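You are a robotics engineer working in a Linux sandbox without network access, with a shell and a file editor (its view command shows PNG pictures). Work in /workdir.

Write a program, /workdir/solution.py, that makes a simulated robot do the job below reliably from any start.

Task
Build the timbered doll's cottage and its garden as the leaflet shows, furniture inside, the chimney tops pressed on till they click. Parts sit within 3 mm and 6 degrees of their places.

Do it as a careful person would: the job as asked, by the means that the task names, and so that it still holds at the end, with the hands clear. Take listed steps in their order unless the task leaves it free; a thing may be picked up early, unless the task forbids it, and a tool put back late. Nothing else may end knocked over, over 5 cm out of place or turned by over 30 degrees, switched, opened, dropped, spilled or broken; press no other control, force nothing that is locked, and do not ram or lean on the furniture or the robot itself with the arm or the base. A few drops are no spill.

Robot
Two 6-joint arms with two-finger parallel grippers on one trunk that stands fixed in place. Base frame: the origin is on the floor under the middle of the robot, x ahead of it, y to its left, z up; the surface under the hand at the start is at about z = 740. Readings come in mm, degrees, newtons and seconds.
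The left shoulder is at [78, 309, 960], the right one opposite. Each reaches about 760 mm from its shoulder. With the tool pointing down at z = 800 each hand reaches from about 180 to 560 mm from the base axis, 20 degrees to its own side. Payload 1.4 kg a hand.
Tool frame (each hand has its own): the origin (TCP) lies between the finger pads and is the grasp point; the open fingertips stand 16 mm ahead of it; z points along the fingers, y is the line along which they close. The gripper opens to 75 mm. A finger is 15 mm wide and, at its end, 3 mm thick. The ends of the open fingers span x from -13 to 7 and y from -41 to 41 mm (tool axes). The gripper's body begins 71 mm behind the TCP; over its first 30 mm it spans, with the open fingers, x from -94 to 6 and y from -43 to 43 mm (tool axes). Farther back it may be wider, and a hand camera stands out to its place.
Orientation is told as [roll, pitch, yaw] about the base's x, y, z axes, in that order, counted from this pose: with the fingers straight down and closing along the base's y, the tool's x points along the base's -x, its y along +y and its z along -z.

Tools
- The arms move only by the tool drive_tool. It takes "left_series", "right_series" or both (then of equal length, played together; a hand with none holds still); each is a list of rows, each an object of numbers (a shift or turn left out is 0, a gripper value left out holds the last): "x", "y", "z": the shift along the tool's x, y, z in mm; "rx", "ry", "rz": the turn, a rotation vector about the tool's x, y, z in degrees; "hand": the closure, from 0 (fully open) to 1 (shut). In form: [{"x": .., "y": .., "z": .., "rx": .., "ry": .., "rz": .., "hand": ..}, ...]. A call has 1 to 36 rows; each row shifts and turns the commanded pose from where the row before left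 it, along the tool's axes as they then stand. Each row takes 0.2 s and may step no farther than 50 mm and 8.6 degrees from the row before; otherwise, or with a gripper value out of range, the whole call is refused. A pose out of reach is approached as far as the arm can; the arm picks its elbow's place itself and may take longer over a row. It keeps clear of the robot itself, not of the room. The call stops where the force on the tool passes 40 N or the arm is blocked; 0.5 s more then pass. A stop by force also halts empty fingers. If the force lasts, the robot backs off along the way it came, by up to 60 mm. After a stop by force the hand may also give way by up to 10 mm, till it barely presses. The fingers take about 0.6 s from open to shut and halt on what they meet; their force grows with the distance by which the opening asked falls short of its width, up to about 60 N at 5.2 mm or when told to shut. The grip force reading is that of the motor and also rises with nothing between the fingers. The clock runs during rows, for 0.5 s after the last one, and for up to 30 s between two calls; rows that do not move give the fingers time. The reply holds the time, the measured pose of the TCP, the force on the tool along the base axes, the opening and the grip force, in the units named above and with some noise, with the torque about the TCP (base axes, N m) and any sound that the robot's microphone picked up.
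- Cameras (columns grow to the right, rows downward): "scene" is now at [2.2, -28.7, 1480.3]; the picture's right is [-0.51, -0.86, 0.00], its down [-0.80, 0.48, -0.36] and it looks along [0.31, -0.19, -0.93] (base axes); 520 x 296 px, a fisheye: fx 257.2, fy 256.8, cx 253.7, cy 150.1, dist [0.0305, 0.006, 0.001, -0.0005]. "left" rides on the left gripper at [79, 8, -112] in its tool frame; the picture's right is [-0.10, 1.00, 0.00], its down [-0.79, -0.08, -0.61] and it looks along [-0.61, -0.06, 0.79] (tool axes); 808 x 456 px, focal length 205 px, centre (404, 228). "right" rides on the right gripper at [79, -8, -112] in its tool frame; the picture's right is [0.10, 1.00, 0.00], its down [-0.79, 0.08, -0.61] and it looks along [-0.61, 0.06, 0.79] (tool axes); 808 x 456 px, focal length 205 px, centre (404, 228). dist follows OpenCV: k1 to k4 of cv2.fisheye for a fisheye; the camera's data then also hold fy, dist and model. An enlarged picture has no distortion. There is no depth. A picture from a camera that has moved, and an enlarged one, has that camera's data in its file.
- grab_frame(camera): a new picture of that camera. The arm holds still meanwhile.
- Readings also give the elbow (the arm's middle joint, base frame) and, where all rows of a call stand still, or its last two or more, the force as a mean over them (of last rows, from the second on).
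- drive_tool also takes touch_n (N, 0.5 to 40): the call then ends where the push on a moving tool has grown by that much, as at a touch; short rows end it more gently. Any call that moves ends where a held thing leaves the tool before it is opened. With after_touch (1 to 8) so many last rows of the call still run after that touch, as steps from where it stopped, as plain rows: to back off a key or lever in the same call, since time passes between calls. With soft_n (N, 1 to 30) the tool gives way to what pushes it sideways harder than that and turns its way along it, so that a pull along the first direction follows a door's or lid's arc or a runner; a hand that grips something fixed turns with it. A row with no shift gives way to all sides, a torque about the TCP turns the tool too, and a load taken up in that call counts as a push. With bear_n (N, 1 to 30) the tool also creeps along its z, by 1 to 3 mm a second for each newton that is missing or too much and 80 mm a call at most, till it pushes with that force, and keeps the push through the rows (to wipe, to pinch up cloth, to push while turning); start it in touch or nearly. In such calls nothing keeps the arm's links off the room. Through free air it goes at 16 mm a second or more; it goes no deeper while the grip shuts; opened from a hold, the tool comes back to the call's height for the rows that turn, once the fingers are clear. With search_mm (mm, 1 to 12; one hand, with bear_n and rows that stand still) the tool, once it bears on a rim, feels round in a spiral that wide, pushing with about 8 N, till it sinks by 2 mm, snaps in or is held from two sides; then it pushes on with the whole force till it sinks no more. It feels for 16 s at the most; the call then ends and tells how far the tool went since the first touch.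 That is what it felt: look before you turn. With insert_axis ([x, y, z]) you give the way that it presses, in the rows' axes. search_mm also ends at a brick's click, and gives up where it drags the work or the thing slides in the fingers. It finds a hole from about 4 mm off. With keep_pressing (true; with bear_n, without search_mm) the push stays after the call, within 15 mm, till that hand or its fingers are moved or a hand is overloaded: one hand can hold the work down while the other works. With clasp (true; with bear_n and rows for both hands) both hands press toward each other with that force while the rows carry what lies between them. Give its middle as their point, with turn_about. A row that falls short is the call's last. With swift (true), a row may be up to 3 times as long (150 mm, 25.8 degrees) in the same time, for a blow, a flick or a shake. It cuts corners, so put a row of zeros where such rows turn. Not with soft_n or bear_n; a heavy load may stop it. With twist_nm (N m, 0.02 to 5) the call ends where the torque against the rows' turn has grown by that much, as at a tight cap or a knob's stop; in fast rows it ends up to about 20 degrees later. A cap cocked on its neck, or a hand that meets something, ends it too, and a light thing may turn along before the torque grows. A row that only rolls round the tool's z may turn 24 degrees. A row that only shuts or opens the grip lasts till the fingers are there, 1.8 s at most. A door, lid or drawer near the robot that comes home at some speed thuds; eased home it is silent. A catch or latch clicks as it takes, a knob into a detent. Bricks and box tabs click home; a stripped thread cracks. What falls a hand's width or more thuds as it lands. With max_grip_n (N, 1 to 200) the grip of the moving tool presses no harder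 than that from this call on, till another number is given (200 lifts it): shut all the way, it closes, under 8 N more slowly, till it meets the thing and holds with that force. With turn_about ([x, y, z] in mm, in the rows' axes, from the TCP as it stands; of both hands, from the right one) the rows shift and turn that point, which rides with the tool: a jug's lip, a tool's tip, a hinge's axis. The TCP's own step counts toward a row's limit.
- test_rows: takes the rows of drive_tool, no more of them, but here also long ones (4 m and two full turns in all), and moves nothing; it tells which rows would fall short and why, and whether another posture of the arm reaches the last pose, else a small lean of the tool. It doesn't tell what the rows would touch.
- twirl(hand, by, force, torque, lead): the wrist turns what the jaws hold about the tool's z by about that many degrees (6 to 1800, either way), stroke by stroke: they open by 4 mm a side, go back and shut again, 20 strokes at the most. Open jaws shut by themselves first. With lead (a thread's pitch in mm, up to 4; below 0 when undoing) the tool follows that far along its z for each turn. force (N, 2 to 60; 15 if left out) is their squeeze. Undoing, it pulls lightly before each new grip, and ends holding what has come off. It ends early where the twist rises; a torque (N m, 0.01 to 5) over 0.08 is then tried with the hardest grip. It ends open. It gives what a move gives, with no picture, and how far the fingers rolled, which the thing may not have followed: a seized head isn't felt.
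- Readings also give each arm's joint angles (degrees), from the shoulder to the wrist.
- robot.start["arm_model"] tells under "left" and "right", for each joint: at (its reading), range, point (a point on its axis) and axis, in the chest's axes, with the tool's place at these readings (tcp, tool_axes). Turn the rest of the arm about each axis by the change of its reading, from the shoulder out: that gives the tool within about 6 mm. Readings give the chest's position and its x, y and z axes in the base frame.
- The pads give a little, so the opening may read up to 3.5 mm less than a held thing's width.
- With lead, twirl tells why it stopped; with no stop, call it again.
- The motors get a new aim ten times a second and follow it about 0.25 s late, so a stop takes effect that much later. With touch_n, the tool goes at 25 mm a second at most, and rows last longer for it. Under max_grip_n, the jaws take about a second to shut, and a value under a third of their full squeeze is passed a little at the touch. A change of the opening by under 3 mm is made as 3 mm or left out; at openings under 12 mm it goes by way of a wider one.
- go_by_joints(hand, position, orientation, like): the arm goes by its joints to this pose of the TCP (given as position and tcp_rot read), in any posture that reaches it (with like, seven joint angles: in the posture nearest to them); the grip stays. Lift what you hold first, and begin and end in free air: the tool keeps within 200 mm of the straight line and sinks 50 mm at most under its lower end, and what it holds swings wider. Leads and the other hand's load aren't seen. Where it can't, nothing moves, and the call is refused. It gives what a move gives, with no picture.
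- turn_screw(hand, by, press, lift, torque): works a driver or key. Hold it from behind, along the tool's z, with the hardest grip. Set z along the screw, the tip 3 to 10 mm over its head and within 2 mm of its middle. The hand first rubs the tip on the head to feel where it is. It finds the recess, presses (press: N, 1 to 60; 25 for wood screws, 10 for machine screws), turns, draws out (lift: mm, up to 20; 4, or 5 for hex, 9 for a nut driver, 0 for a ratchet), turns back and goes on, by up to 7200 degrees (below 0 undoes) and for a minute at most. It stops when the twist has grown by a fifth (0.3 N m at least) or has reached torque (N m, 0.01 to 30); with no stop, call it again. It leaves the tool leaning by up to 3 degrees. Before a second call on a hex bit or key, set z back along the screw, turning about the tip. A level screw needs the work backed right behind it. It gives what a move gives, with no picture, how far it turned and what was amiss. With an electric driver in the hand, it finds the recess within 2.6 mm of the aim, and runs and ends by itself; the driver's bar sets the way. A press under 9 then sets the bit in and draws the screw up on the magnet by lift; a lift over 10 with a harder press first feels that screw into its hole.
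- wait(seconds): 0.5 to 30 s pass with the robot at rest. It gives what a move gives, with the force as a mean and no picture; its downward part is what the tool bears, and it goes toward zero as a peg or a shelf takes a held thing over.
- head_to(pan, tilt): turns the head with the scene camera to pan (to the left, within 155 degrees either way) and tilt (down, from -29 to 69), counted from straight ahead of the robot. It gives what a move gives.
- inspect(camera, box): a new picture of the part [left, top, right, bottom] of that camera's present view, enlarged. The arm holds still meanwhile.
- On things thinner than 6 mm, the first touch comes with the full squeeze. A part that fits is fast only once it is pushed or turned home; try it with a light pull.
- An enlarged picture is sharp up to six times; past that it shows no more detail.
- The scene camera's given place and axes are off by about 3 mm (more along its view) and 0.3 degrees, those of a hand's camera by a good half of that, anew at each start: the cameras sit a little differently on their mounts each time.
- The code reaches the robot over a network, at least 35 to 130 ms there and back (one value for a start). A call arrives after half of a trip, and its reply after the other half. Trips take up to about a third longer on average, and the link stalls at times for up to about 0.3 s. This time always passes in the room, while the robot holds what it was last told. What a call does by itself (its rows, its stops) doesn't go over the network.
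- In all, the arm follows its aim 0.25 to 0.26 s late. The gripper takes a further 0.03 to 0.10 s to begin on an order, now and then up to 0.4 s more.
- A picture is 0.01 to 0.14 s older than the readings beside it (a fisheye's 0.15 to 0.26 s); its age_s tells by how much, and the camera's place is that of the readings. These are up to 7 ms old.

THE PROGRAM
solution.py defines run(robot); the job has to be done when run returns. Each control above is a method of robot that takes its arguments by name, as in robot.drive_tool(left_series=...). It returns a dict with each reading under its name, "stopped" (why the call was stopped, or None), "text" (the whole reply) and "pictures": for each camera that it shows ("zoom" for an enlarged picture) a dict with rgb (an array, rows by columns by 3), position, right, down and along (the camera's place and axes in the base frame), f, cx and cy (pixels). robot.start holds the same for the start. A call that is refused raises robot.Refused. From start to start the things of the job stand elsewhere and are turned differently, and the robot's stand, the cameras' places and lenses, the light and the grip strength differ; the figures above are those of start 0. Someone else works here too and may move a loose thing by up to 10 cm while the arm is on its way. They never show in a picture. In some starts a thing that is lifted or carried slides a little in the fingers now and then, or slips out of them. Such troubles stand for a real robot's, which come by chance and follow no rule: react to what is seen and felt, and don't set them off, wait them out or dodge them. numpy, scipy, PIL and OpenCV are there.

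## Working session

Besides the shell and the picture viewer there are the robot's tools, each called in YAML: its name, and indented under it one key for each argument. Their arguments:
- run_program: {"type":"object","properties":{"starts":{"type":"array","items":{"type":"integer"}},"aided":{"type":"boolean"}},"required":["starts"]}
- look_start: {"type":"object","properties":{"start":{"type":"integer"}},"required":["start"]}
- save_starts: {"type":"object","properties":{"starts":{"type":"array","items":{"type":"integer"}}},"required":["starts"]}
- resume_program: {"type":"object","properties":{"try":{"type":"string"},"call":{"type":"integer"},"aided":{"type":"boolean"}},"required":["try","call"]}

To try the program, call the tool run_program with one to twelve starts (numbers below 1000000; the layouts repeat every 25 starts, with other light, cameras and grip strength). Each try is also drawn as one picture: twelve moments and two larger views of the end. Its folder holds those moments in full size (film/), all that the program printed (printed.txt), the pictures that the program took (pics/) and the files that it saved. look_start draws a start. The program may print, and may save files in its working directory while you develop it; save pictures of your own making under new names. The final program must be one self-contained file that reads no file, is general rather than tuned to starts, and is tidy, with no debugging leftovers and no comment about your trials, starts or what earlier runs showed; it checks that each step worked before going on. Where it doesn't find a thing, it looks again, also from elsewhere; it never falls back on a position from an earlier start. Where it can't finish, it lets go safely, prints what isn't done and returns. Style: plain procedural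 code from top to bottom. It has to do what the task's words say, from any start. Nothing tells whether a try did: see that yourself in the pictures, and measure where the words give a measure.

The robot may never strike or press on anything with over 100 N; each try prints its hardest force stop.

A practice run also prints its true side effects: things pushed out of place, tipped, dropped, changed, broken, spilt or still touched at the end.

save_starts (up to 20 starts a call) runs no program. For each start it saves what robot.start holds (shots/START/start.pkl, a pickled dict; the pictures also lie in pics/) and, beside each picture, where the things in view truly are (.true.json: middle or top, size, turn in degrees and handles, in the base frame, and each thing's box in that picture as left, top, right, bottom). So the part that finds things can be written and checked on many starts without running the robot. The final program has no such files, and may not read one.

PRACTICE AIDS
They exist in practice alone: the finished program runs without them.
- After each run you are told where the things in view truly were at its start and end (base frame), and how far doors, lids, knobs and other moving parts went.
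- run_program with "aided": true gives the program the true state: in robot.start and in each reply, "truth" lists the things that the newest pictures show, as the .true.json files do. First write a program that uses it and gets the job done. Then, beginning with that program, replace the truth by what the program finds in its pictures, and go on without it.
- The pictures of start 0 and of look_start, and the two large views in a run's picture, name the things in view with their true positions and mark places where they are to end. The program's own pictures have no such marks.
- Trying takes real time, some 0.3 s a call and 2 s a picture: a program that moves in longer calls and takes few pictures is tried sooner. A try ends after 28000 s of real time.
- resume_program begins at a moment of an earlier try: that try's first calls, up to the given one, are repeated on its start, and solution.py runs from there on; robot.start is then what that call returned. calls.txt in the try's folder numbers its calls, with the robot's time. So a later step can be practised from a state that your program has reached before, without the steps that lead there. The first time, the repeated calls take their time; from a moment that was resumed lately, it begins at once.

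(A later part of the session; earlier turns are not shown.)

```bash
cd /workdir; cat src/e_route.py; sed -n '/Hand/,$p' src/b_kit.py | tail -90
```

```text
# ---------------------------------------------------------------------------
# Grips, and routes from where a part is to where it belongs
# ---------------------------------------------------------------------------

GROUND_CORNER, GROUND_SIZE = np.array([-400, -650]), np.array([600, 1300])  # of the height map, in cells of 1 mm
MARGINS, MARGIN_COSTS = (1, 2, 4, 7), np.array([np.inf, 3.0, 1.2, 0.4, 0.0])
LEANS = sorted(range(-27, 28, 3), key=abs)  # of the pads, where the arm cannot reach otherwise
BACK_OFF, STAND_OFF = 35.0, 65.0  # how far a hand waits from a part that lies, and from one in the other hand
TABLE_COST, HANDOVER_COST = 6.0, 8.0


def backed(tool, distance):
    return tool @ pose(-distance * Z)


def ground_under(bodies, ground):
    """A height map with bodies added."""
    ground = ground.copy()
    for form, T in bodies:
        corners = apply(T, form["points"])[:, :2] - GROUND_CORNER
        (x0, y0), (x1, y1) = np.clip([corners.min(0), corners.max(0) + 1], 0, GROUND_SIZE).astype(int)
        spots = np.mgrid[x0:x1, y0:y1, :1].reshape(3, -1).T + np.r_[GROUND_CORNER + 0.5, 0]
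        tops = 1e5 * (1 - cast([(form, T)], 1e5 * Z, spots - 1e5 * Z)[0])
        ground[x0:x1, y0:y1] = np.maximum(ground[x0:x1, y0:y1], tops.reshape(x1 - x0, y1 - y0))
    return ground


def ground_of(job, without=()):
    if "ground" not in job:
        job["ground"] = ground_under(FIXED + [(LEAFLET, np.eye(4)), (TRUNK, job["arms"]["left"]["kit"])],
                                     np.full(GROUND_SIZE, TABLE_Z, np.float32))
    return ground_under(part_bodies(job, list(without) + [part for part in job["parts"] if part["hand"]]), job["ground"])


def cells_of(points):
    """Where points lie in a flattened height map."""
    x, y = (np.clip(points[..., k] - GROUND_CORNER[k], 0, GROUND_SIZE[k] - 1).astype(np.int32) for k in (0, 1))
    return x * np.int32(GROUND_SIZE[1]) + y


def widened(ground):
    """The height map grown by each of the margins."""
    return [cv2.dilate(ground, cv2.getStructuringElement(cv2.MORPH_ELLIPSE, (2 * r + 1, 2 * r + 1))).ravel() + 0.7 * r - 0.4
            for r in MARGINS]


def spread_out(poses, points):
    """Points, alike or each pose's own, as all the poses place them."""
    poses = poses.astype(np.float32)
    return points.astype(np.float32) @ np.swapaxes(poses[..., :3, :3], -1, -2) + poses[..., None, :3, 3]


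def hand_distance(points, width, slack):
    """How far points in the tool's frame are from a hand that closes to width from slack a side wider."""
    x, y, z = points[..., 0], np.abs(points[..., 1]) - width / 2, points[..., 2]
    heights, rears, thicks = np.array(FINGER)[::-1].T
    finger = np.maximum.reduce([z - 16, x - FINGER_FRONT, 0.7 * (np.interp(z, heights, rears) - x),
                                y - slack - np.interp(z, heights, thicks), 5 * (0.9 - y)])
    palm = np.maximum.reduce([z + 56, np.abs(points[..., 1]) - 50, -102 - x, x - 108, np.minimum(x - 12, z + 96)])
    return np.minimum(finger, palm)


def grips_of(kind):
    """All ways to take a kind of part: the tool's poses in its frame, the widths, the costs and the pads' middles."""
    if "grips" in kind:
        return kind["grips"]
    planes, grips, dice = kind["shape"]["planes"], [], np.random.default_rng(0)
    heights, rears, _ = np.array(FINGER)[::-1].T
    for rank, (axis, bounds) in enumerate(kind["faces"]):
        normal, extent = np.eye(3)[axis], np.ptp(bounds, axis=1)
        width, narrow = extent[axis], np.delete(extent, axis).min() < 14
        ticks = [[b.mean()] if k == axis else np.arange(b[0] + 0.75, b[1], 1.5) for k, b in enumerate(bounds)]
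        face = np.stack(np.meshgrid(*ticks), -1).reshape(-1, 3)
        for side in (1, -1):
            surface = face + side * normal * (width / 2 - 0.2)
            face = face[(surface @ planes[..., :3].transpose(0, 2, 1) + planes[:, None, :, 3]).max(2).min(0) < 0.8]
        pitch = np.clip(extent / 8, 3, 12)
        spots = np.unique(np.round((face - bounds.mean(1)) / pitch), axis=0) * pitch + bounds.mean(1)
        for angle in range(0, 360, 10) if kind["turns"] or axis < 2 else (0,):
            for side in (1, -1):
                z = turn(normal, angle) @ np.roll(normal, 1)
                R = np.column_stack([np.cross(side * normal, z), side * normal, z])
                tips = np.concatenate([spots - ahead * z for ahead in ((9, 12, 14.5) if narrow else (9,))])
                x, _, depth = np.moveaxis((face - tips[:, None]) @ R, -1, 0)
                inset = np.minimum.reduce([16 - depth, depth + 17, FINGER_FRONT - x, 0.7 * (x - np.interp(depth, heights, rears))])
                weight = np.clip(inset / 4, 0, 1)
                keep = (weight.sum(1) > 1) & (depth.min(1) > -45)
                weight, tips, swallowed = weight[keep], tips[keep], -depth[keep].min(1)
                area = weight.sum(1)
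                pad = weight @ face / area[:, None]
                span = weight @ (face ** 2).sum(1) / area - (pad ** 2).sum(1)
                cost = (12 / (span + 1) + 8 / (area + 1) + np.linalg.norm((pad - kind["middle"])[:, :2], axis=1) / 18
                        + np.maximum(0, swallowed - 5) / 40)
                G = np.tile(pose(R=R), (len(tips), 1, 1))
                G[:, :3, 3] = tips
                room = hand_distance((kind["skin"] - tips[:, None]) @ R, width, 6).min(1, initial=9)
                cost = cost + np.clip((3 - room) / 1.5, 0, None) ** 2
                keep = np.flatnonzero((room > 0.9) & (cost < 14))
                keep = keep[np.argsort(cost[keep] + dice.random(len(keep)))[:7 if z[2] > 0.2 else 12 if rank and kind["turns"] else 45]]
                grips.append((G[keep], np.full(len(keep), width), cost[keep], pad[keep]))
    kind["grips"] = dict(zip(("G", "width", "cost", "pad"), (np.concatenate(column) for column in zip(*grips))))
    return kind["grips"]


def variants(kind, T):
    """The poses that put a part where T does."""
    return np.array([T @ flat_pose(0, 0, 0, angle) for angle in kind["turns"] or range(0, 360, 15)])


def leaned(tools, pads, degrees):
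    """Tool poses turned about the pads, so that the line they close along is out of level."""
    R = Rotation.from_rotvec(unit(np.cross(tools[:, :3, 1], Z)) * np.radians(degrees)).as_matrix()
    tools = tools.copy()
    tools[:, :3, :3], tools[:, :3, 3] = R @ tools[:, :3, :3], pads + np.einsum("ijk,ik->ij", R, tools[:, :3, 3] - pads)
    return tools


def reach_costs(arm, tools, rise):
    """What speaks against tool poses for the arm itself, which also has to rise and back off from them."""
    cost = np.full(len(tools), np.inf)
    k = np.flatnonzero((tools[:, 2, 2] < 0.2) & (np.abs(tools[:, 2, 1]) < 0.55) & ((tools[:, 2] @ HAND_CORNERS.T).min(1) > TABLE_Z))
    cost[k] = (np.arccos(np.clip(-tools[k, 2, 2], -1, 1)) / 0.9) ** 2 + 4 * tools[k, 2, 1] ** 2
    for before, after in ((0, 0), (rise, 0), (0, -BACK_OFF)):
        cost[k] += rough_joints(arm, pose(before * Z) @ tools[k] @ pose(after * Z))[1] / 3
        k = k[np.isfinite(cost[k])]
    return cost


def room_costs(tools, widths, grounds):
    """What speaks against tool poses in a height map's surroundings."""
    level = np.zeros(len(tools), int)
    k = np.arange(len(tools))
    for points, least in ((PALM_SWEEP, len(MARGINS)), (FINGER_SWEEP, 1)):
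        local = points if least > 1 else points + np.sign(points[:, 1:2]) * widths[k, None, None] / 2 * Y
        placed = spread_out(tools[k], local)
        cells, level[:] = cells_of(placed), 0
        level[k] = least - 1 + sum((placed[..., 2] > ground[cells]).all(1) for ground in grounds[least - 1:])
        k = np.flatnonzero(level >= least)
    return MARGIN_COSTS[level]


def stances(arm, grips, poses, rise, grounds=None, leans=(0,)):
    """For each grip the least cost of holding a part at one of the poses, which pose that is, and the lean."""
    tools = (poses[None] @ grips["G"][:, None]).reshape(-1, 4, 4)
    pads = spread_out(poses, grips["pad"]).transpose(1, 0, 2).reshape(-1, 3)
    widths, cost, lean = np.repeat(grips["width"], len(poses)), np.full(len(tools), np.inf), np.zeros(len(tools))
    for degrees in leans:
        k = np.flatnonzero(np.isinf(cost) & (tools[:, 2, 2] < 0.2) & (np.abs(tools[:, 2, 1]) < (0.1 if degrees else 1)))
        if len(k):
            tried = leaned(tools[k], pads[k], degrees)
            cost[k], lean[k] = reach_costs(arm, tried, rise) + (degrees != 0) * (2 + (degrees / 8) ** 2), degrees
            tools[k] = np.where(np.isfinite(cost[k])[:, None, None], tried, tools[k])
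    if grounds is not None:
        k = np.flatnonzero(np.isfinite(cost))
        for some in np.array_split(k, len(k) // 500 + 1):
            cost[some] += room_costs(tools[some], widths[some], grounds)
    which = cost.reshape(-1, len(poses)).argmin(1)
    best = np.arange(len(which)) * len(poses) + which
    return {"cost": cost[best], "T": poses[which], "lean": lean[best], "tool": tools[best]}


def goal_stances(job, part, arm, grips, grounds):
    """Stances at a part's goal. A panel may be let go part way down its grooves, or leaning in their mouths."""
    kind, depth, best = KINDS[part["kind"]], part["depth"], None
    ways = [(depth, LEANS[:1], 0), (25, LEANS[:1], 1.5), (8, LEANS[1:], 1.5)][:3 if depth > 25 else 1]
    for sunk, leans, extra in ways:
        if best is None or (best["cost"] + grips["cost"]).min() > extra + 2:
            way = stances(arm, grips, variants(kind, shifted(goal_of(job, part), (depth - sunk) * Z)), sunk + 16, grounds, leans)
            way.update(cost=way["cost"] + extra + bad_luck(part, arm["hand"], way["tool"]), sunk=np.full(len(way["cost"]), sunk))
            if best is not None:
                kept = best["cost"] <= way["cost"]
                for name in way:
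                    way[name][kept] = best[name][kept]
            best = way
    return best


def resting_places(job, kind, ground, rests):
    """Free places on the mat or beside it where a part can be put down in one of the rests."""
    dice, count = job["dice"], 2500
    middle = (job["arms"]["left"]["kit"] @ [380, 0, 0, 1])[:2]
    spots = dice.uniform((MAT_BOX[0], -520), (MAT_BOX[1], 520), (count, 2))
    on_mat = ground.ravel()[cells_of(spots)] > TABLE_Z / 2
    poses = np.array([flat_pose(*spot, TABLE_Z * (not high), dice.uniform(0, 360)) @ rests[dice.integers(len(rests))]
                      for spot, high in zip(spots, on_mat)])
    cells = cells_of(spread_out(poses, kind["skin"][::1 + len(kind["skin"]) // 300]))
    room = np.where(on_mat, *(cv2.distanceTransform(np.uint8(np.abs(ground - level) < 0.5), cv2.DIST_L2, 3).ravel()[cells].min(1)
                              for level in (0, TABLE_Z)))
    order = np.argsort(np.linalg.norm(spots - middle, axis=1) / 12 - np.minimum(room, 30) + dice.uniform(0, 12, count))
    return poses[order[room[order] > 6][:70]]


def handover_costs(kind, grips):
    """For each pair of grips, what speaks against two hands having them at once, and the part's turn between them."""
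    turns = np.array([flat_pose(0, 0, 0, angle) for angle in kind["turns"] or (0, 90, 180, 270)])
    between = np.linalg.inv(grips["G"])[:, None, None] @ turns[None, None] @ grips["G"][None, :, None]
    room = np.full(between.shape[:3], -1.0)
    a, b, c = np.nonzero(between[..., 2, 2] < 0.5)
    for some in np.array_split(np.arange(len(a)), len(a) // 2000 + 1):
        points = HAND_OUTLINE + np.sign(HAND_OUTLINE[:, 1:2]) * (grips["width"][b[some], None, None] / 2) * Y
        room[a[some], b[some], c[some]] = hand_distance(spread_out(between[a[some], b[some], c[some]], points),
                                                        grips["width"][a[some], None], 6).min(1)
    room = np.minimum(room, room.transpose(1, 0, 2)[..., -np.arange(len(turns))])
    cost = np.where(room > 3, np.clip((9 - room) / 4, 0, None) ** 2, np.inf)
    return cost.min(2), turns[cost.argmin(2)]


def meeting_pose(job, giver, given, taken, width):
    """A pose in the air at which a part can pass from one grip to another that is so wide, or None."""
    arms = job["arms"][giver], job["arms"][other_hand(giver)]
    poses = np.tile(np.eye(4), (4000, 1, 1))
    poses[:, :3, :3] = Rotation.from_quat(job["dice"].normal(size=(len(poses), 4))).as_matrix()
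    poses[:, :3, 3] = apply(arms[0]["kit"], job["dice"].uniform((330, -120, 930), (480, 120, 1050), (len(poses), 3)))
    cost = sum(rough_joints(arm, poses @ backed(G, back))[1] / 2 + (poses @ G)[:, 2, 2] / 2
               for arm, G in zip(arms, (given, taken)) for back in (0, STAND_OFF))
    arounds = [surroundings(job, arm["hand"], other_arm=False) for arm in arms]
    for k in np.argsort(cost)[:25]:
        if np.isfinite(cost[k]):
            q = [joints_for(arm, poses[k] @ G) for arm, G in zip(arms, (given, taken))]
            giving, waiting = arm_bodies(arms[0], q[0]), joints_for(arms[1], poses[k] @ backed(taken, STAND_OFF))
            if (all(arm_clearance(arm, around, angles, 30, 30) >= 25 for arm, around, angles in zip(arms, arounds, q))
                    and arm_clearance(arms[1], obstacles(giving[3:]), q[1], 30, 20) >= 15
                    and arm_clearance(arms[1], arounds[1], waiting, width + 12, 20) >= 15
                    and arm_clearance(arms[1], obstacles(giving), waiting, width + 12, 20) >= 8):
                return poses[k]
    return None


def some_of(grips, k):
    return {name: column[k] for name, column in grips.items()}


def held_grip(part):
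    return {"G": inverse(part["in hand"])[None], "width": np.array([part["width"]]), "cost": np.zeros(1), "pad": part["pad"][None]}


def rise_at(part, T):
    """How far a part at T has to be lifted to be well free."""
    return 12 + (part["depth"] if gap(T, part["goal"])[0] < part["depth"] + 5 else 13)


def arm_fits(job, part, hand, tool, width):
    """Whether the arm's links are clear with its tool there, and the robot will let its hand so near to itself."""
    arm = job["arms"][hand]
    q = joints_for(arm, tool)
    if clearance(obstacles([(TRUNK, np.eye(4))]), finger_points(chain(arm, q)[0], width + 12, FINGER_HULL), 10) < 4:
        return False
    T, P, A, _ = true_chain(arm, q, np.zeros(6))
    around = surroundings(job, hand, [part], other_arm=False)
    return all(clearance(around, apply(L, link), 15) > 12 for L, link in zip(link_poses(T, P, A), LINK_SKINS))


def bad_luck(part, hand, tools):
    """What speaks against tool poses that are like those which have been tried before."""
    cost = np.zeros(len(tools))
    for tried_hand, tried in part["tried"]:
        unlike = np.linalg.norm(tools[:, :3, 3] - tried[:3, 3], axis=1) / 15 + np.linalg.norm(tools[:, :3, :3] - tried[:3, :3], axis=(1, 2))
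        cost += 1.5 * np.clip(1 - unlike, 0, 1) * (tried_hand == hand)
    return cost


def next_leg(job, part):
    """The best next thing to do with a part: to "take" it, or else to bring it to the "goal", "table" or other "hand"."""
    for thorough in (False, True, True, True):
        leg = plan_route(job, part, thorough)
        if leg:
            return leg
        if thorough and not part["hand"] and not KINDS[part["kind"]]["turns"]:
            part["T"] = part["T"] @ flat_pose(0, 0, 0, 5)
    return None


def plan_route(job, part, thorough):
    """The first leg of the cheapest route. Changes of grip are weighed if they promise much, or if asked to be thorough."""
    kind, arms = KINDS[part["kind"]], [job["arms"][hand] for hand in HANDS]
    ground = ground_of(job, [part])
    grounds, grips = widened(ground), grips_of(kind)

    def at_goal(grips):
        return [goal_stances(job, part, arm, grips, grounds) for arm in arms]

    if part["hand"]:
        held = held_grip(part)
        ends = at_goal(held)
        h = HANDS.index(part["hand"])
        if ends[h]["cost"][0] < part["expected"] + 2 and arm_fits(job, part, HANDS[h], ends[h]["tool"][0], part["width"]):
            return dict(some_of(ends[h], 0), to="goal")
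        grips = {name: np.concatenate([held[name], grips[name]]) for name in grips}
        start = np.full((2, len(grips["G"])), np.inf)
        start[h, 0] = 0
    else:
        picks = [stances(arm, grips, variants(kind, part["T"]), rise_at(part, part["T"]), grounds, LEANS) for arm in arms]
        start = np.array([pick["cost"] + bad_luck(part, hand, pick["tool"]) for hand, pick in zip(HANDS, picks)]) + grips["cost"]
    ends = at_goal(grips)
    end = np.array([stance["cost"] for stance in ends])
    places, table, pair, few = [], np.zeros((0,) + end.shape), np.zeros((0, 0)), np.zeros(0, int)
    if np.isinf(start).all():
        return None
    if thorough or not (start + end).min() < start.min() + (end + grips["cost"]).min() + TABLE_COST:
        noise = job["dice"].exponential(1.5, end.shape[1])
        ranked = [np.argsort(cost + noise)[:np.isfinite(cost).sum()] for cost in [*start, *(end + grips["cost"])]]
        many, few = (np.unique(np.concatenate([order[:count] for order in ranked])) for count in (200, 45))
        rests = [rest for rest in rests_of(kind, 0.25) if rest[2, 3] + kind["middle"] @ rest[2, :3] > 4]
        places = resting_places(job, kind, ground, rests) if rests else []
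        table = np.full((len(places),) + end.shape, np.inf)
        for m, place in enumerate(places):
            for h, arm in enumerate(arms):
                table[m, h, many] = stances(arm, some_of(grips, many), variants(kind, place)[::1 + 2 * (not kind["turns"])], 40)["cost"]
        pair, pair_turns = handover_costs(kind, some_of(grips, few))
    checked = {}
    for _ in range(400):
        to_go = end
        for _ in range(2):
            onward = to_go + grips["cost"]
            by_table = table + (table + onward).min((1, 2), keepdims=True) + TABLE_COST
            by_hand = np.full(end.shape + (len(few),), np.inf)
            by_hand[:, few] = pair + onward[::-1, None, few] + HANDOVER_COST
            options = np.array([end, by_table.min(0, initial=np.inf), by_hand.min(2, initial=np.inf)])
            to_go = options.min(0)
        h, g = np.unravel_index((start + to_go).argmin(), end.shape)
        if np.isinf(start[h, g] + to_go[h, g]):
            break
        way = options[:, h, g].argmin()
        if way == 0:
            leg = dict(some_of(ends[h], g), to="goal")
            if not arm_fits(job, part, HANDS[h], leg["tool"], grips["width"][g]):
                end[h, g] = np.inf
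                continue
        elif way == 1:
            m = by_table[:, h, g].argmin()
            if m not in checked:
                checked[m] = [stances(arm, some_of(grips, many), variants(kind, places[m]), 40, grounds) for arm in arms]
                table[m][:, many] = [stance["cost"] for stance in checked[m]]
                continue
            leg = dict(some_of(checked[m][h], np.searchsorted(many, g)), to="table")
            if not arm_fits(job, part, HANDS[h], leg["tool"], grips["width"][g]):
                table[m, h, g] = np.inf
                continue
        else:
            a, b = np.searchsorted(few, g), by_hand[h, g].argmin()
            leg = dict(some_of(grips, few[b]), to="hand", turn=pair_turns[a, b], expected=end[1 - h, few[b]])
            leg["T"] = meeting_pose(job, HANDS[h], grips["G"][g], leg["turn"] @ leg["G"], leg["width"])
            if leg["T"] is None:
                pair[a, b] = np.inf
                continue
        if part["hand"]:
            return leg
        if arm_fits(job, part, HANDS[h], picks[h]["tool"][g], grips["width"][g]):
            return {**some_of(picks[h], g), **some_of(grips, g), "to": "take", "hand": HANDS[h], "then": leg,
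                    "total": start[h, g] + to_go[h, g], "expected": end[h, g] if way == 0 else -np.inf}
        start[h, g] = np.inf
    return None
```

```bash
cd /workdir; cat src/b_kit.py
```

```text
# ---------------------------------------------------------------------------
# The kit. Its frame lies on the mat under the middle of the cottage, x to the
# back, y to the left. A part's frame lies in the middle of its underside.
# ---------------------------------------------------------------------------

GRASS, PINE, STONE, OAK = (103, 130, 60), (178, 142, 92), (172, 161, 137), (91, 64, 43)
MAT, EARTH, BRASS, PLASTER = (139, 116, 92), (113, 92, 68), (155, 108, 32), (262, 248, 214)
BEAM, RED, GLASS, BRICK = (98, 71, 48), (180, 87, 65), (110, 130, 140), (183, 105, 75)
SLATE, TILE, PINK, CLAY = (119, 119, 122), (188, 102, 74), (216, 151, 151), (203, 121, 79)
LEAF, BARK, CASK, BLUE = (90, 123, 67), (84, 58, 39), (150, 104, 64), (80, 96, 124)
WHITE, CAP, SOOT, STEEL = (225, 210, 184), (163, 150, 127), (58, 50, 42), (85, 85, 82)
TABLE, HOLLOW = (215, 203, 180), (110, 65, 42)
MASK = (-1, -1, -1)  # the colour of what pictures are not asked about

TABLE_Z, LAWN_Z, POST_Z = -9.0, 13.6, 71.6
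LOFT_Z = POST_Z + 5
ROOF_Z = 71.6
STUB_Z = ROOF_Z + 69.4
CAP_Z = STUB_Z + 24
MAT_BOX = (-254.0, 65.7, -389.6, 389.6)
TABLE_FRONT = -290.0


def lathe(profile, colour):
    """A turned shape from pairs of radius and height."""
    return [cone(0, 0, a[0], b[0], a[1], b[1], colour) for a, b in zip(profile, profile[1:])]


def prism(outline, x0, x1, colour):
    return solid([(x, y, z) for x in (x0, x1) for y, z in outline], colour)


def painted(y0, y1, z0, z1, colour):
    return block(-2.1, 2.1, y0, y1, z0, z1, colour)


def foot(dx, dy, inset, height, colour):
    """The bevelled lower end of a part."""
    return solid([(a * (dx / 2 - less), b * (dy / 2 - less), z) for a in (-1, 1) for b in (-1, 1)
                  for less, z in ((inset, 0), (0, height))], colour)


def wall_solids(length, studs=(), sill=True):
    end = length / 2 - 3.5
    return ([box(0, 0, 4, length, 2, 57.6, PLASTER), foot(4, length, 1, 2, PLASTER), painted(-end, end, 52, 56, BEAM)]
            + [painted(-end, end, z, z + 4, BEAM) for z in (2, 16) if sill]
            + [painted(y - 1.9, y + 1.9, 6, 52, BEAM) for y in studs])


def gable_solids():
    return [prism([(-41, 8), (41, 8), (0, 49)], -2, 2, PLASTER), box(0, 0, 4, 60, 1, 8, PLASTER), foot(4, 60, 0.6, 1, PLASTER),
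            painted(-14, 14, 30.8, 34, BEAM), painted(-37, 37, 8, 11.4, BEAM)]


def fence_solids():
    outline = [(-2.05, 10), (2.05, 10), (-2.05, 25.8), (2.05, 25.8), (0, 28.8)]
    return ([box(0, 0, 4, 62, 1, 10, WHITE), foot(4, 62, 0.6, 1, WHITE), box(0, 0, 3, 60, 18.8, 21.3, WHITE)]
            + [prism([(7.03 * k + y, z) for y, z in outline], -2, 2, WHITE) for k in range(-4, 5)])


def loft_solids():
    solids = [box(0, 0, 96, 156, 0, 5, PINE), box(0, 0, 40, 5, 5, 29, PLASTER)] + frame(0, 33, 22, 38, 3, 3, 5, 8, BLUE)
    for y in (-70, 70):
        solids += [box(0, y + s * 3.95, 61.2, 3.1, 5, 13, OAK) for s in (-1, 1)]
        solids += [solid([(s * x, y + dy, z) for dy in (-5.5, 5.5)
                          for x, z in ((30.6, 5), (45, 5), (45, 7.5), (39.5, 13), (30.6, 13))], OAK) for s in (-1, 1)]
    return solids


def roof_solids():
    slabs = [solid([(s * x, y, z) for y in (-82, 82) for x, z in ((57.4, 2.4), (55, 0), (0, 59.6), (0, 54.8))], SLATE)
             for s in (-1, 1)]
    peg = [(a * w, b * w - 48, z) for a in (-1, 1) for b in (-1, 1) for w, z in ((5, 69.4), (5, 76), (3.8, 78))]
    return slabs + [box(0, 0, 8, 163.2, 55.6, 68, TILE), box(0, -48, 20, 22, 49.6, 69.4, BRICK), solid(peg, PINE)]


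def chimney_solids():
    pegs = [cone(0, y, 2.5, r, z0, z1, PINE, 12) for y in (-10, 10) for r, z0, z1 in ((2.5, 24, 29.4), (1.5, 29.4, 31))]
    return [box(0, 0, 20, 22, 0, 20, BRICK), box(0, 0, 22, 34, 20, 24, CAP)] + pegs


def post_solids():
    solids = []
    for sx in (-1, 1):
        for sy in (-1, 1):
            pieces = ((-2.5, 6, -2.5, 6), (-6, -2.5, 2.5, 6), (2.5, 6, -6, -2.5), (-6, -2.5, -6, -2.5))
            solids += [block(sx * (40 + a), sx * (40 + b), sy * (70 + c), sy * (70 + d), LAWN_Z, POST_Z, OAK)
                       for a, b, c, d in pieces]
            solids.append(disc(sx * 40, sy * 70, 2, POST_Z, POST_Z + 4, BRASS, 12))
        solids += [box(x, sx * 20, dx, dy, LAWN_Z, POST_Z, OAK)
                   for x, dx, dy in ((-44.25, 3.5, 12), (-40, 5, 5), (-35.75, 3.5, 12))]
    return solids


def garden_solids():
    z = LAWN_Z
    return ([box(-28, 0, 170, 250, 0, z - 0.1, GRASS), box(0, 0, 80, 140, z - 0.1, z, PINE),
             block(-112, -44, -11, 11, z - 0.1, z, STONE)]
            + frame(15, 28, 20, 44, 3, 3, z, z + 4, OAK) + frame(0, -41, 38, 18, 3, 3, z, z + 4, STONE)
            + [wall for y in (-52.1, 52.1) for wall in frame(-100, y, 4.6, 63.5, 3.7, 4.25, z, z + 7.9, STONE)]
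            + ring(-36, -103, 10.9, 14.2, z, z + 4, STONE) + ring(-28, 106.2, 3.9, 8.4, z, z + 11.6, EARTH))


def holder_solids(x, y, length, height):
    end = length / 2 + 7
    return ([box(x + s * 5.3, y, 5.8, 2 * end, 0, height, PINE) for s in (-1, 1)]
            + [box(x, y + s * (end - 3), 4.8, 6, 0, height, PINE) for s in (-1, 1)])


def kind(solids, faces, turns=(0, 180)):
    """A kind of part. Faces are what the pads may take: the axis they close along and a box.

    Turns are those about z that leave it the same; a turned part has none listed.
    """
    form = shape(solids)
    size = np.ptp(form["points"], axis=0).max()
    volumes = [ConvexHull(s["points"]).volume for s in solids]
    return {"shape": form, "skin": skin(solids, max(2.5, size / 25)), "size": size, "turns": turns,
            "centre": (form["points"].min(0) + form["points"].max(0)) / 2,
            "middle": np.average([s["points"].mean(0) for s in solids], 0, volumes),
            "faces": [(axis, np.reshape(b, (3, 2))) for axis, b in faces]}


def wall_kind(solids, length):
    return kind(solids, [(axis, (-2, 2, -length / 2, length / 2, 0, 57.6)) for axis in (0, 2)])


KINDS = {
    "stair": kind([block(-9, 9, 6 * k - 21, 21, 7 * k, 7 * k + 7, PINE) for k in range(7)],
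                  [(0, (-9, 9, -21, 21, 0, 49)), (1, (-9, 9, 15, 21, 42, 49)), (1, (-9, 9, -21, 21, 0, 7)),
                   (2, (-9, 9, 15, 21, 0, 49))], (0,)),
    "fireplace": kind([box(0, 0, 36, 16, 0, 22.5, BRICK), box(0, 0, 36.4, 16.4, 22.5, 26.3, OAK),
                       box(0, 0, 24, 16, 26.3, 46, BRICK), box(0, 0, 20, 16.2, 3.7, 19, SOOT)],
                      [(1, (-12, 12, -8, 8, 0, 46)), (0, (-12, 12, -8, 8, 26.3, 46)), (0, (-18, 18, -8, 8, 0, 26.3)),
                       (2, (-12, 12, -8, 8, 0, 46))]),
    "side wall": wall_kind(wall_solids(74, (-12, 12)), 74),
    "long wall": wall_kind(wall_solids(134, (-48, -24, 0, 24, 48)), 134),
    "door": wall_kind(wall_solids(34, sill=False) + [painted(-11, 11, 0, 46.1, RED)], 34),
    "window": wall_kind(wall_solids(44) + [painted(-8.4, 8.4, 26.6, 43, GLASS)], 44),
    "loft": kind(loft_solids(), [(1, (-20, 20, -2.5, 2.5, 5, 29)), (0, (-20, 20, -2.5, 2.5, 5, 29)),
                                 (2, (-48, 48, -60, 60, 0, 5))], (0,)),
    "cot": kind([block(-10, 10, -18, 15.6, 0, 8, OAK), block(-10, 10, 15.6, 18, 0, 17, OAK),
                 block(-6.8, 6.8, 7.4, 14.7, 8, 11.5, WHITE), block(-9.4, 9.4, -17.3, 6, 8, 11.7, PINK)],
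                [(0, (-10, 10, -18, 18, 0, 10)), (1, (-10, 10, -18, 18, 0, 8)), (1, (-10, 10, 15.6, 18, 10, 17)),
                 (2, (-9, 9, -17, 6, 0, 11.7))], (0,)),
    "gable": kind(gable_solids(), [(0, (-2, 2, -41, 41, 0, 49)), (1, (-2, 2, -30, 30, 0, 8)), (2, (-2, 2, -3, 3, 0, 49))]),
    "roof": kind(roof_solids(), [(0, (-4, 4, -37, 81, 56, 68)), (1, (-5, 5, -53, -43, 69.4, 76)),
                                 (1, (-10, 10, -59, -37, 52, 69.4)), (0, (-10, 10, -59, -37, 52, 69.4))], (0,)),
    "chimney": kind(chimney_solids(), [(0, (-11, 11, -17, 17, 10, 24)), (1, (-11, 11, -17, 17, 10, 24)),
                                       (0, (-10, 10, -11, 11, 0, 20)), (1, (-10, 10, -11, 11, 0, 20)),
                                       (2, (-10, 10, -6, 6, 0, 24))]),
    "pot": kind(lathe([(6, 0), (6, 2), (5.5, 3), (5.25, 12), (6, 13), (6, 15)], CLAY)
                + [disc(0, 0, 4, 15, 15.1, SOOT), disc(0, 0, 3.05, -0.05, 0, HOLLOW)],
                [(0, (-6, 6, -1, 1, 0, 15)), (2, (-6, 6, -6, 6, 0, 15))], ()),
    "barrel": kind(lathe([(9.3, 0), (10.6, 8.7), (10.6, 16.3), (9.3, 25)], CASK),
                   [(0, (-10.6, 10.6, -1, 1, 5, 20)), (2, (-9, 9, -9, 9, 0, 25))], ()),
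    "tree": kind(lathe([(1.9, 0), (3.5, 2.5), (3.5, 36.5)], BARK)
                 + lathe([(5, 36.5), (13.1, 41.5), (16.1, 53), (13.2, 64.5), (4.9, 70.6)], LEAF),
                 [(0, (-3.5, 3.5, -1, 1, 3, 36)), (0, (-16.1, 16.1, -1, 1, 48, 58))], ()),
    "fence": kind(fence_solids(), [(0, (-2, 2, -31, 31, 0, 27)), (1, (-2, 2, -31, 31, 1, 10)), (2, (-2, 2, -29, 29, 0, 28.8))]),
}

# The leaflet's steps in order: the kind of part, its place, and how deep it is sunk into what takes it.
STEPS = [
    ("stair", flat_pose(15, 28, LAWN_Z), 4), ("fireplace", flat_pose(0, -41, LAWN_Z), 4),
    ("long wall", flat_pose(40, 0, LAWN_Z), 58),
    ("side wall", flat_pose(0, -70, LAWN_Z, 90), 58), ("side wall", flat_pose(0, 70, LAWN_Z, 90), 58),
    ("door", flat_pose(-40, 0, LAWN_Z), 58),
    ("window", flat_pose(-40, -45, LAWN_Z), 58), ("window", flat_pose(-40, 45, LAWN_Z), 58),
    ("loft", flat_pose(0, 0, POST_Z), 4),
    ("cot", flat_pose(0, 33, LOFT_Z), 3),
    ("gable", flat_pose(0, 70, LOFT_Z, 90), 8), ("gable", flat_pose(0, -70, LOFT_Z, 90), 8),
    ("roof", flat_pose(0, 0, ROOF_Z), 6),
    ("chimney", flat_pose(0, -48, STUB_Z), 8.6),
    ("pot", flat_pose(0, -38, CAP_Z), 7), ("pot", flat_pose(0, -58, CAP_Z), 7),
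    ("barrel", flat_pose(-36, -103, LAWN_Z), 4), ("tree", flat_pose(-28, 106.2, LAWN_Z), 11.6),
    ("fence", flat_pose(-100, 52.1, LAWN_Z), 8), ("fence", flat_pose(-100, -52.1, LAWN_Z), 8),
]
BEARERS = {"cot": "loft", "gable": "loft", "roof": "loft", "chimney": "roof", "pot": "chimney"}

# The holders that are fixed to the mat: what they are made for, their place, the slot's length and depth.
HOLDERS = [("long wall", 33.6, 232, 134, 13), ("side wall", -70.4, 200, 74, 13), ("side wall", -18.4, 200, 74, 13),
           ("door", -18.4, 320, 34, 13), ("window", -70.4, 320, 44, 13), ("window", -122.4, 182, 44, 13),
           ("gable", -126.4, -215, 60, 7.8), ("gable", -74.4, -215, 60, 7.8),
           ("fence", -156.4, 55, 62, 9.8), ("fence", -156.4, -55, 62, 9.8)]

FIXED = ([(shape(solids), np.eye(4)) for solids in
          [garden_solids(), post_solids(), [block(*MAT_BOX, TABLE_Z, 0, MAT)],
           [box(-216.5, 45, 20, 20, 0, 14, PINE), disc(-216.5, 45, 4, 14, 14.1, OAK)]]
          + [holder_solids(*holder[1:]) for holder in HOLDERS]])


# ---------------------------------------------------------------------------
# The robot's own shape
# ---------------------------------------------------------------------------

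# Sections of a finger: z, its rear edge and its thickness. The front edge is straight.
FINGER = [(16, -5, 1.9), (8, -13, 3.2), (-4, -23.5, 5.2), (-16, -33.5, 8.5), (-30, -47.5, 14.5),
          (-42, -62, 19.5), (-52, -90, 23.5), (-62, -94, 23.5)]
FINGER_FRONT = 6.3
FINGERTIPS = np.array([(x, y, 16) for x in (-5, FINGER_FRONT) for y in (-1.9, 1.9)])


def finger_solids(side, colour, grow=0.0):
    sections = [[(x, side * y, z + grow) for x in (rear - grow, FINGER_FRONT + grow) for y in (-grow, thick + grow)]
                for z, rear, thick in FINGER]
    return [solid(a + b, colour) for a, b in zip(sections, sections[1:])] + [
        block(-94, FINGER_FRONT, 0, side * 24, -70, -62, colour)]


PALM = [block(-96, 7, -44, 44, -84, -61, MASK), disc(-44, 0, 31, -175, -84, MASK, 12),
        block(-96, -72, -16, 16, -105, -84, MASK), block(-15, 75, -14, 14, -126, -114, MASK),
        block(70, 102, -23, 23, -135, -102, MASK)]
LINKS = [block(-42, 42, -45, 45, 85, 309, MASK), block(-55, 55, -45, 45, -45, 292, MASK),
         block(-88, 35, -42, 42, -38, 106, MASK)]
WRIST = np.array([-44, 0, -166.3])

FINGER_SHAPES = [shape(finger_solids(side, STEEL)[:-1]) for side in (-1, 1)]
FINGER_MASKS = [shape(finger_solids(side, MASK, 0.7), 50) for side in (-1, 1)]
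PALM_MASK, LINK_MASKS = shape(PALM, 50), [shape([link], 50) for link in LINKS]
FINGER_SKIN = np.r_[skin(finger_solids(1, MASK)[:3], 2.5), skin(finger_solids(1, MASK)[3:], 7)]
PALM_SKIN, LINK_SKINS = skin(PALM, 16), [skin([link], 40) for link in LINKS]
HAND_CORNERS = np.array([[x, side * y, z, 1] for side in (-1, 1) for x, y, z in
                         ((6, 4, 16), (-5, 4, 16), (-94, 40, -58), (100, 22, -104), (-44, 45, -200))])
FINGER_HULL = skin([solid(np.concatenate([piece["points"] for piece in finger_solids(1, MASK)]), MASK)], 8)
FINGER_SWEEP = np.concatenate([skin(finger_solids(1, MASK)[k:k + 2], spacing) for k, spacing in ((0, 3.5), (2, 7), (4, 11))])
FINGER_SWEEP[:, 1] += np.where(FINGER_SWEEP[:, 1] > 0.5, 3, 0.1)
FINGER_SWEEP = np.r_[FINGER_SWEEP, FINGER_SWEEP * [1, -1, 1]]
PALM_SWEEP = np.r_[PALM_SKIN, skin(PALM, 40) - 35 * Z]
HAND_OUTLINE = np.array([(x, side * y, z) for side in (-1, 1) for z in (16, 10, 4, -3, -10, -18, -27, -38, -50, -62)
                         for x in np.linspace(np.interp(z, *np.array(FINGER)[::-1, :2].T), FINGER_FRONT, 3)
                         for y in (0.1, 6 + np.interp(z, *np.array(FINGER)[::-1, ::2].T))]
                        + [(x, y, z) for x, z in ((-96, -84), (-75, -175), (7, -84), (102, -102), (102, -135), (60, -114)) for y in (-20, 20)])

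# Where the arms must not go: the table, the leaning leaflet behind the mat, and the room's right side.
EASEL = solid([(x, y, z) for y in (-290, 290) for x, z in ((78, TABLE_Z), (240, 270), (400, 270), (400, TABLE_Z))], MASK)
LEAFLET = shape([EASEL], 999)
ROOM = shape([block(TABLE_FRONT, 900, -900, 900, -200, TABLE_Z, MASK), block(-900, 900, -900, -665, -200, 900, MASK), EASEL], 999)
# The robot's platform, the mast of its head and the feet of its arms, in the base frame.
TRUNK = shape([block(-300, 160, -420, 420, 785, 842, MASK), block(-300, 130, -420, 420, 500, 785, MASK),
               block(-300, 40, -70, 70, 842, 1600, MASK)] + [disc(60, y, 48, 842, 985, MASK, 12) for y in (-300, 300)], 999)
```

```bash
cd /workdir; for s in 1 14; do echo == $s; awk '/SAVED chimney/{f=1} f' runs/038_start$s/log.txt | cut -c1-200 | head -90; done
```

```text
== 1
1010 SAVED chimney clock 1892 real 1477 cpu 286
1010 pot take left w15.0 tilt 13 lean 0 total 16.3 at [-270.  -46.   -3.] then table tilt 6 lean 0 cost 0.0 sunk None
1016    last look 0.40 [ 0.45 -0.02  0.04] [-0.15  0.13  0.14]
1017    REPLY left None ["left hand out of reach, approached as far as the arm can: row 6 (row 6: the arm would meet the robot's body; short by 5.0 mm and 0.0 degrees)"]
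1018    REPLY left None ["left hand out of reach, approached as far as the arm can: row 1 (row 1: the arm would meet the robot's body; short by 7.0 mm and 0.0 degrees)"]
1018    MISHAP advance the left arm fell short of its aim
1018 pot take right w15.0 tilt 13 lean 0 total 16.3 at [-269.  -46.   -3.] then table tilt 6 lean 0 cost 0.0 sunk None
1024    last look 0.17 [-0.16  0.26 -0.01] [ 0.02 -0.02  0.26]
1025    patch 852 [-267.22  -46.75   -9.  ]
1026    patch 400 [-236.43  -59.08   -0.  ]
1027        pot 21 -11 q -0.06 shown 0.94 found 0.08 [-259.56  -39.14   -6.53] [-0.39  0.    0.92]
1027        pot 21 -38 q -0.20 shown 0.98 found 0.07 [-265.26  -42.44    7.12] [-0.39 -0.01 -0.92]
1027        pot 20 -21 q -0.11 shown 0.99 found 0.09 [-264.72  -42.92   -8.95] [0. 0. 1.]
1027        pot 20 -63 q -0.34 shown 0.92 found 0.07 [-264.93  -43.11    6.  ] [-0. -0. -1.]
1027    patch 104 [-262.44 -157.63   -9.  ]
1032    patch 765 [-48.44 -46.37  14.56]
1033    patch 466 [-47.21  39.16  14.43]
1034    patch 394 [-268.03  -42.03   -9.  ]
1035        pot 360 349 q 1.78 shown 1.00 found 0.72 [-269.5   -45.54   -2.21] [-0.32  0.95  0.  ]
1035        pot 360 313 q 1.60 shown 0.99 found 0.39 [-259.85  -33.91   -1.92] [-0.32 -0.95  0.  ]
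1035    found pot [-269.5   -45.54   -2.21] [-0.32  0.95  0.  ] 140
1035 pot take left w15.0 tilt 4 lean 0 total 17.1 at [-270.  -46.   -2.] then table tilt 6 lean 0 cost 0.0 sunk None
1040    last look 0.40 [ 0.03  0.31 -0.04] [-0.11  0.1  -0.2 ]
1042    close_on [ 0.17 -0.61  0.2 ] [-0.24 -0.14  0.19]
1043    grip 14.0 15 52.4
1044 pot table  tilt 6 lean 0 cost 0.0 sunk None
1044 SAVED held clock 1965 real 1518 cpu 302
1049    searched in hand 0.26 -> 0.14 (np.float64(31.17302322788515), np.float64(33.84285823787868))
1049    held 0.26 ['0.96'] [ 0.99 -0.35  0.39] [ 0.03 -0.05 -0.1 ] sd [0.68 0.73 1.68]
1055 pot take left w12.0 tilt 12 lean 0 total 6.8 at [-224.  -41.    6.] then goal tilt 80 lean 0 cost 3.6 sunk 7
1060    last look 0.64 [ 1.12 -1.46 -0.13] [ 0.97 -0.83  0.47]
1062    close_on [-1.77 -0.63 -1.16] [ 0.36 -0.36 -0.6 ]
1063    close_on [-0.21  0.4   1.14] [-0.02  0.11  0.03]
1064    grip 10.8 12 52.7
1065 pot goal  tilt 80 lean 0 cost 5.4 sunk 7
1065 SAVED held clock 1998 real 1537 cpu 305
1075    searched in hand 0.55 -> 0.12 (np.float64(1.630310088245641), np.float64(3.4124311333755037))
1075    held 0.55 ['0.56', '0.92'] [-1.48 -0.49 -0.71] [-0.24 -1.03 -0.  ] sd [0.19 0.2  0.15]
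1075    bearer 0.64 [-0.46 -0.71  0.25] [  -0.48   -0.14 -179.05]
1076    hover 1.11 1.25
1077    hover 0.17 -0.06
1081    searched in hand 0.36 -> 0.07 (np.float64(2.481431030802106), np.float64(43.12898590759798))
1081    held 0.36 ['0.52', '0.89'] [-0.2   0.74 -0.32] [ 0.42  0.18 -0.02] sd [0.21 0.23 0.19]
1081    bearer 0.52 [-0.45 -0.32  0.33] [  -0.35    0.03 -179.04]
1081    aligned 0.59 -0.47
1082    lowered to 7 errors 1.00 -0.25 [-0.8 -0.1  3.8]
1086    searched in hand 0.25 -> 0.09 (np.float64(2.46370041273681), np.float64(5.3104486525033))
1086    held 0.25 ['0.41', '0.94'] [0.58 0.8  0.86] [-0.13 -0.26 -0.02] sd [0.26 0.52 0.24]
1086    bearer 0.41 [-0.69  0.13  0.11] [   0.1    -0.13 -178.96]
1086    entered 1.23 0.84
1092    placed 0.42 off 1.53 angle 0.69 [-0.39  0.24  1.54]
1102    over the pot 0.46 [-0.18  0.68 -0.21] tilt 30
1104    pressed 8 [-0.5  -0.49 -4.99] [-2.7  1.1  7. ] 0
1105    pressed 11 [ 0.77 -0.55 -6.45] [-0.1 -1.3 11.9] 0
1106    pressed 14 [ 1.07 -1.03 -7.88] [-0.2 -0.1 15.2] 0
1107    pressed 17 [ 0.65 -1.08 -9.64] [-4.5  2.6 14.7] 0
1108    pressed 20 [ -0.4   -0.38 -11.7 ] [-4.7  2.8 16.6] 0
1109    pressed 23 [ -0.67  -0.45 -13.19] [-4.7  1.6 21.2] 0
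1110    pressed 26 [ -1.27   0.01 -15.48] [-4.1  1.8 23.4] 0
1111    REPLY left None ['heard: snap']
1111    pressed 29 [ -2.47   1.27 -22.51] [-3.5  2.4 24.6] 1
1115    placed 0.54 off 2.83 angle 0.22 [ 0.51 -2.29  0.22]
1115 pot take left w12.0 tilt 30 lean 0 total 5.4 at [  1. -40. 165.] then goal tilt 30 lean 0 cost 1.6 sunk 7
1120    last look 0.46 [-0.56  0.63  0.22] [-0.4  -0.25  0.05]
1122    close_on [-0.72 -4.74  2.11] [-0.17 -0.24 -0.06]
1123    close_on [-1.22 -3.8   2.26] [-0.01 -0.15 -0.15]
1124    close_on [-1.14  0.24  0.55] [ 0.07 -0.11 -0.04]
1125    grip 10.4 12 53.3
1126 pot goal  tilt 30 lean 0 cost 2.5 sunk 7
1126 SAVED held clock 2092 real 1610 cpu 317
1136    searched in hand 0.08 -> 0.09 (np.float64(22.912526105258486), np.float64(10.73874303775505))
1136    held 0.08 ['0.14', '0.35'] [ 0.79  0.25 -1.24] [0.06 0.09 0.01] sd [0.36 0.44 0.37]
1136    MISHAP advance the pot cannot be made out in the hand
1136 pot goal  tilt 30 lean 0 cost 3.3 sunk 7
1136 SAVED held clock 2106 real 1623 cpu 320
1144    searched in hand 0.06 -> 0.08 (np.float64(20.309542601112216), np.float64(0.8387765188506193))
1144    held 0.06 ['0.13', '0.36'] [ 0.77 -0.5  -1.33] [-0.11  0.02  0.  ] sd [0.29 0.46 0.41]
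1144    MISHAP advance the pot cannot be made out in the hand
1144 pot goal  tilt 30 lean 0 cost 4.1 sunk 7
1144 SAVED held clock 2124 real 1635 cpu 322
1153    searched in hand 0.08 -> 0.10 (np.float64(26.65379368653926), np.float64(8.192975706478196))
1153    held 0.08 ['0.17', '0.25'] [ 0.62 -0.92 -1.34] [-0.03  0.12  0.  ] sd [0.33 0.36 0.36]
1153    MISHAP advance the pot cannot be made out in the hand
1153 pot goal  tilt 30 lean 0 cost 4.9 sunk 7
1153 SAVED held clock 2140 real 1646 cpu 324
1162    searched in hand 0.05 -> 0.08 (np.float64(25.402833302970432), np.float64(2.0258614629427396))
1162    held 0.05 ['0.18', '0.34'] [-0.16  0.15 -0.54] [-0.04 -0.23  0.  ] sd [1.41 1.11 0.99]
1162    MISHAP advance the pot cannot be made out in the hand
1162 pot goal  tilt 30 lean 0 cost 5.7 sunk 7
1162 SAVED held clock 2156 real 1657 cpu 326
== 14
 837 SAVED chimney clock 1522 real 1220 cpu 245
 842    patch 289 [-233.75  -83.94   -0.  ]
 843        pot 417 385 q 1.99 shown 0.94 found 0.70 [-221.94  -87.34    6.25] [-0.16  0.99  0.04]
 843        pot 417 342 q 1.77 shown 0.95 found 0.50 [-236.76  -84.86    6.82] [-0.17 -0.98 -0.04]
 843    found pot [-221.94  -87.34    6.25] [-0.16  0.99  0.04] -100
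 843 pot take right w15.0 tilt 6 lean 0 total 14.5 at [-222.  -87.    6.] then table tilt 6 lean 0 cost 0.0 sunk None
 848    last look 0.72 [-0.38 -0.99 -0.02] [0.04 0.03 0.07]
 850    close_on [ 0.45 -1.21 -0.23] [-0.04 -0.25 -0.3 ]
 851    close_on [ 0.68  0.09 -0.64] [ 0.14  0.01 -0.23]
 852    grip 14.0 15 57.5
 853 pot table  tilt 6 lean 0 cost 0.0 sunk None
 853 SAVED held clock 1558 real 1241 cpu 251
 858    searched in hand 0.30 -> 0.20 (np.float64(29.630891513795177), np.float64(36.16793719492301))
 858    held 0.30 ['0.00'] [-0.01  0.21 -0.21] [-0.   -0.   -0.47] sd [0.89 0.34 1.6 ]
 864 pot take right w12.0 tilt 12 lean 0 total 6.9 at [-186.  153.    6.] then goal tilt 80 lean 0 cost 3.6 sunk 7
 869    last look 0.17 [-1.02 -1.89 -0.  ] [0.07 0.04 1.04]
 870    patch 246 [-189.44  158.49    0.  ]
 871        pot 400 375 q 2.05 shown 0.99 found 0.50 [-187.18  148.93    5.93] [-0.16  0.99  0.  ]
 871        pot 400 363 q 2.01 shown 0.99 found 0.47 [-188.64  163.7     6.87] [-0.16 -0.99 -0.03]
 871    found pot [-187.18  148.93    5.93] [-0.16  0.99  0.  ] -174
 875    patch 271 [-186.41  150.21   -0.  ]
 876        pot 402 368 q 1.97 shown 0.95 found 0.89 [-187.35  149.98    6.44] [-0.18  0.98  0.04]
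 876        pot 402 307 q 1.64 shown 0.96 found 0.52 [-188.83  164.58    6.68] [-0.18 -0.98 -0.03]
 876    found pot [-187.35  149.98    6.44] [-0.18  0.98  0.04] -174
 876 pot take right w12.0 tilt 19 lean 0 total 7.8 at [-187.  150.    6.] then goal tilt 70 lean 0 cost 3.0 sunk 7
 882    last look 0.47 [ 0.4  -1.45 -0.04] [ 0.1  -0.03  0.04]
 884    close_on [ 0.45 -0.77  1.34] [ 0.25  0.15 -0.23]
 885    close_on [ 0.94  0.37 -0.73] [ 0.17  0.19 -0.21]
 886    grip 10.8 12 57.6
 887 pot goal  tilt 69 lean 0 cost 4.8 sunk 7
 887 SAVED held clock 1629 real 1284 cpu 260
 897    searched in hand 0.09 -> 0.06 (np.float64(5.828250731267231), np.float64(7.936565458206661))
 897    held 0.09 ['0.54', '0.42'] [ 0.14 -0.02  0.03] [ 0.39 -0.02  0.  ] sd [1.39 1.41 0.37]
 897    MISHAP advance the pot cannot be made out in the hand
 897 pot goal  tilt 69 lean 0 cost 5.6 sunk 7
 897 SAVED held clock 1650 real 1303 cpu 263
 903    searched in hand 0.08 -> 0.01 (np.float64(20.02736610750448), np.float64(28.51410554593898))
 903    held 0.08 ['0.40', '0.44'] [ 0.04 -0.15  0.08] [ 0.29  0.04 -0.  ] sd [1.36 1.48 0.37]
 903    MISHAP advance the pot cannot be made out in the hand
 903 pot goal  tilt 69 lean 0 cost 6.4 sunk 7
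 903 SAVED held clock 1656 real 1310 cpu 266
 909    searched in hand 0.09 -> 0.03 (np.float64(14.654361689330221), np.float64(4.520046207545292))
 909    held 0.09 ['0.40', '0.44'] [-0.36  0.3   0.01] [-0.05 -0.08  0.  ] sd [1.4  1.53 0.37]
 909    MISHAP advance the pot cannot be made out in the hand
 909 pot goal  tilt 69 lean 0 cost 7.2 sunk 7
 909 SAVED held clock 1662 real 1318 cpu 268
 915    searched in hand 0.09 -> 0.06 (np.float64(14.968279807172186), np.float64(12.383706143098772))
 915    held 0.09 ['0.42', '0.45'] [ 0.3  -0.26  0.01] [-0.22  0.03  0.  ] sd [1.34 1.41 0.38]
 915    MISHAP advance the pot cannot be made out in the hand
 915 pot goal  tilt 69 lean 0 cost 8.0 sunk 7
 915 SAVED held clock 1668 real 1325 cpu 270
 923    searched in hand 0.09 -> 0.04 (np.float64(6.855764469221416), np.float64(35.26074012457319))
 923    held 0.09 ['0.50', '0.45'] [-0.27  0.29 -0.02] [0.12 0.07 0.  ] sd [1.23 1.5  0.35]
 923    MISHAP advance the pot cannot be made out in the hand
 923 pot goal  tilt 69 lean 0 cost 8.8 sunk 7
 923 SAVED held clock 1686 real 1339 cpu 273
 929    searched in hand 0.10 -> 0.03 (np.float64(16.764297321911112), np.float64(34.46451895274592))
 929    held 0.10 ['0.36', '0.43'] [ 0.21 -0.03  0.  ] [-0.12 -0.14  0.  ] sd [1.29 1.39 0.36]
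 929    MISHAP advance the pot cannot be made out in the hand
 929 pot goal  tilt 69 lean 0 cost 9.6 sunk 7
 929 SAVED held clock 1692 real 1347 cpu 276
 935    searched in hand 0.11 -> 0.04 (np.float64(9.17092463895499), np.float64(25.844906389696913))
 935    held 0.11 ['0.43', '0.43'] [-0.38  0.17 -0.  ] [ 0.01  0.05 -0.  ] sd [1.29 1.41 0.36]
 935    MISHAP advance the pot cannot be made out in the hand
 935 pot goal  tilt 69 lean 0 cost 10.4 sunk 7
 935 SAVED held clock 1698 real 1356 cpu 279
 943    searched in hand 0.13 -> 0.08 (np.float64(9.904481191439586), np.float64(3.3677860222736764))
 943    held 0.13 ['0.40', '0.46'] [0.11 0.05 0.04] [ 0.31 -0.    0.  ] sd [1.17 1.3  0.32]
 943    MISHAP advance the pot cannot be made out in the hand
 943 pot goal  tilt 69 lean 0 cost 11.2 sunk 7
 943 SAVED held clock 1717 real 1370 cpu 282
 951    searched in hand 0.09 -> 0.05 (np.float64(3.365315344758795), np.float64(65.0750477962159))
 951    held 0.09 ['0.35', '0.49'] [ 0.15 -0.17  0.01] [-0.01 -0.08  0.  ] sd [1.35 1.47 0.37]
 951    MISHAP advance the pot cannot be made out in the hand
 951 pot goal  tilt 69 lean 0 cost 12.0 sunk 7
 951 SAVED held clock 1735 real 1385 cpu 285
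 959    searched in hand 0.11 -> 0.04 (np.float64(5.3887319450698445), np.float64(22.22641639580554))
 959    held 0.11 ['0.40', '0.44'] [0.12 0.05 0.05] [0.38 0.15 0.  ] sd [1.19 1.51 0.35]
 959    MISHAP advance the pot cannot be made out in the hand
 959 pot goal  tilt 69 lean 0 cost 12.8 sunk 7
 959 SAVED held clock 1753 real 1399 cpu 288
 967    searched in hand 0.10 -> 0.00 (np.float64(11.543960345301466), np.float64(37.09699449775498))
 967    held 0.10 ['0.51', '0.46'] [-0.04 -0.1   0.08] [ 0.1  -0.02  0.  ] sd [1.27 1.43 0.37]
 967    MISHAP advance the pot cannot be made out in the hand
 967 pot goal  tilt 69 lean 0 cost 13.6 sunk 7
 967 SAVED held clock 1772 real 1414 cpu 291
 975    searched in hand 0.10 -> 0.03 (np.float64(11.375454538895685), np.float64(34.08963189155646))
 975    held 0.10 ['0.39', '0.48'] [ 0.25 -0.03  0.02] [ 0.12 -0.09  0.  ] sd [1.22 1.42 0.34]
 975    MISHAP advance the pot cannot be made out in the hand
 975 pot table  tilt 21 lean 0 cost 0.6 sunk None
```

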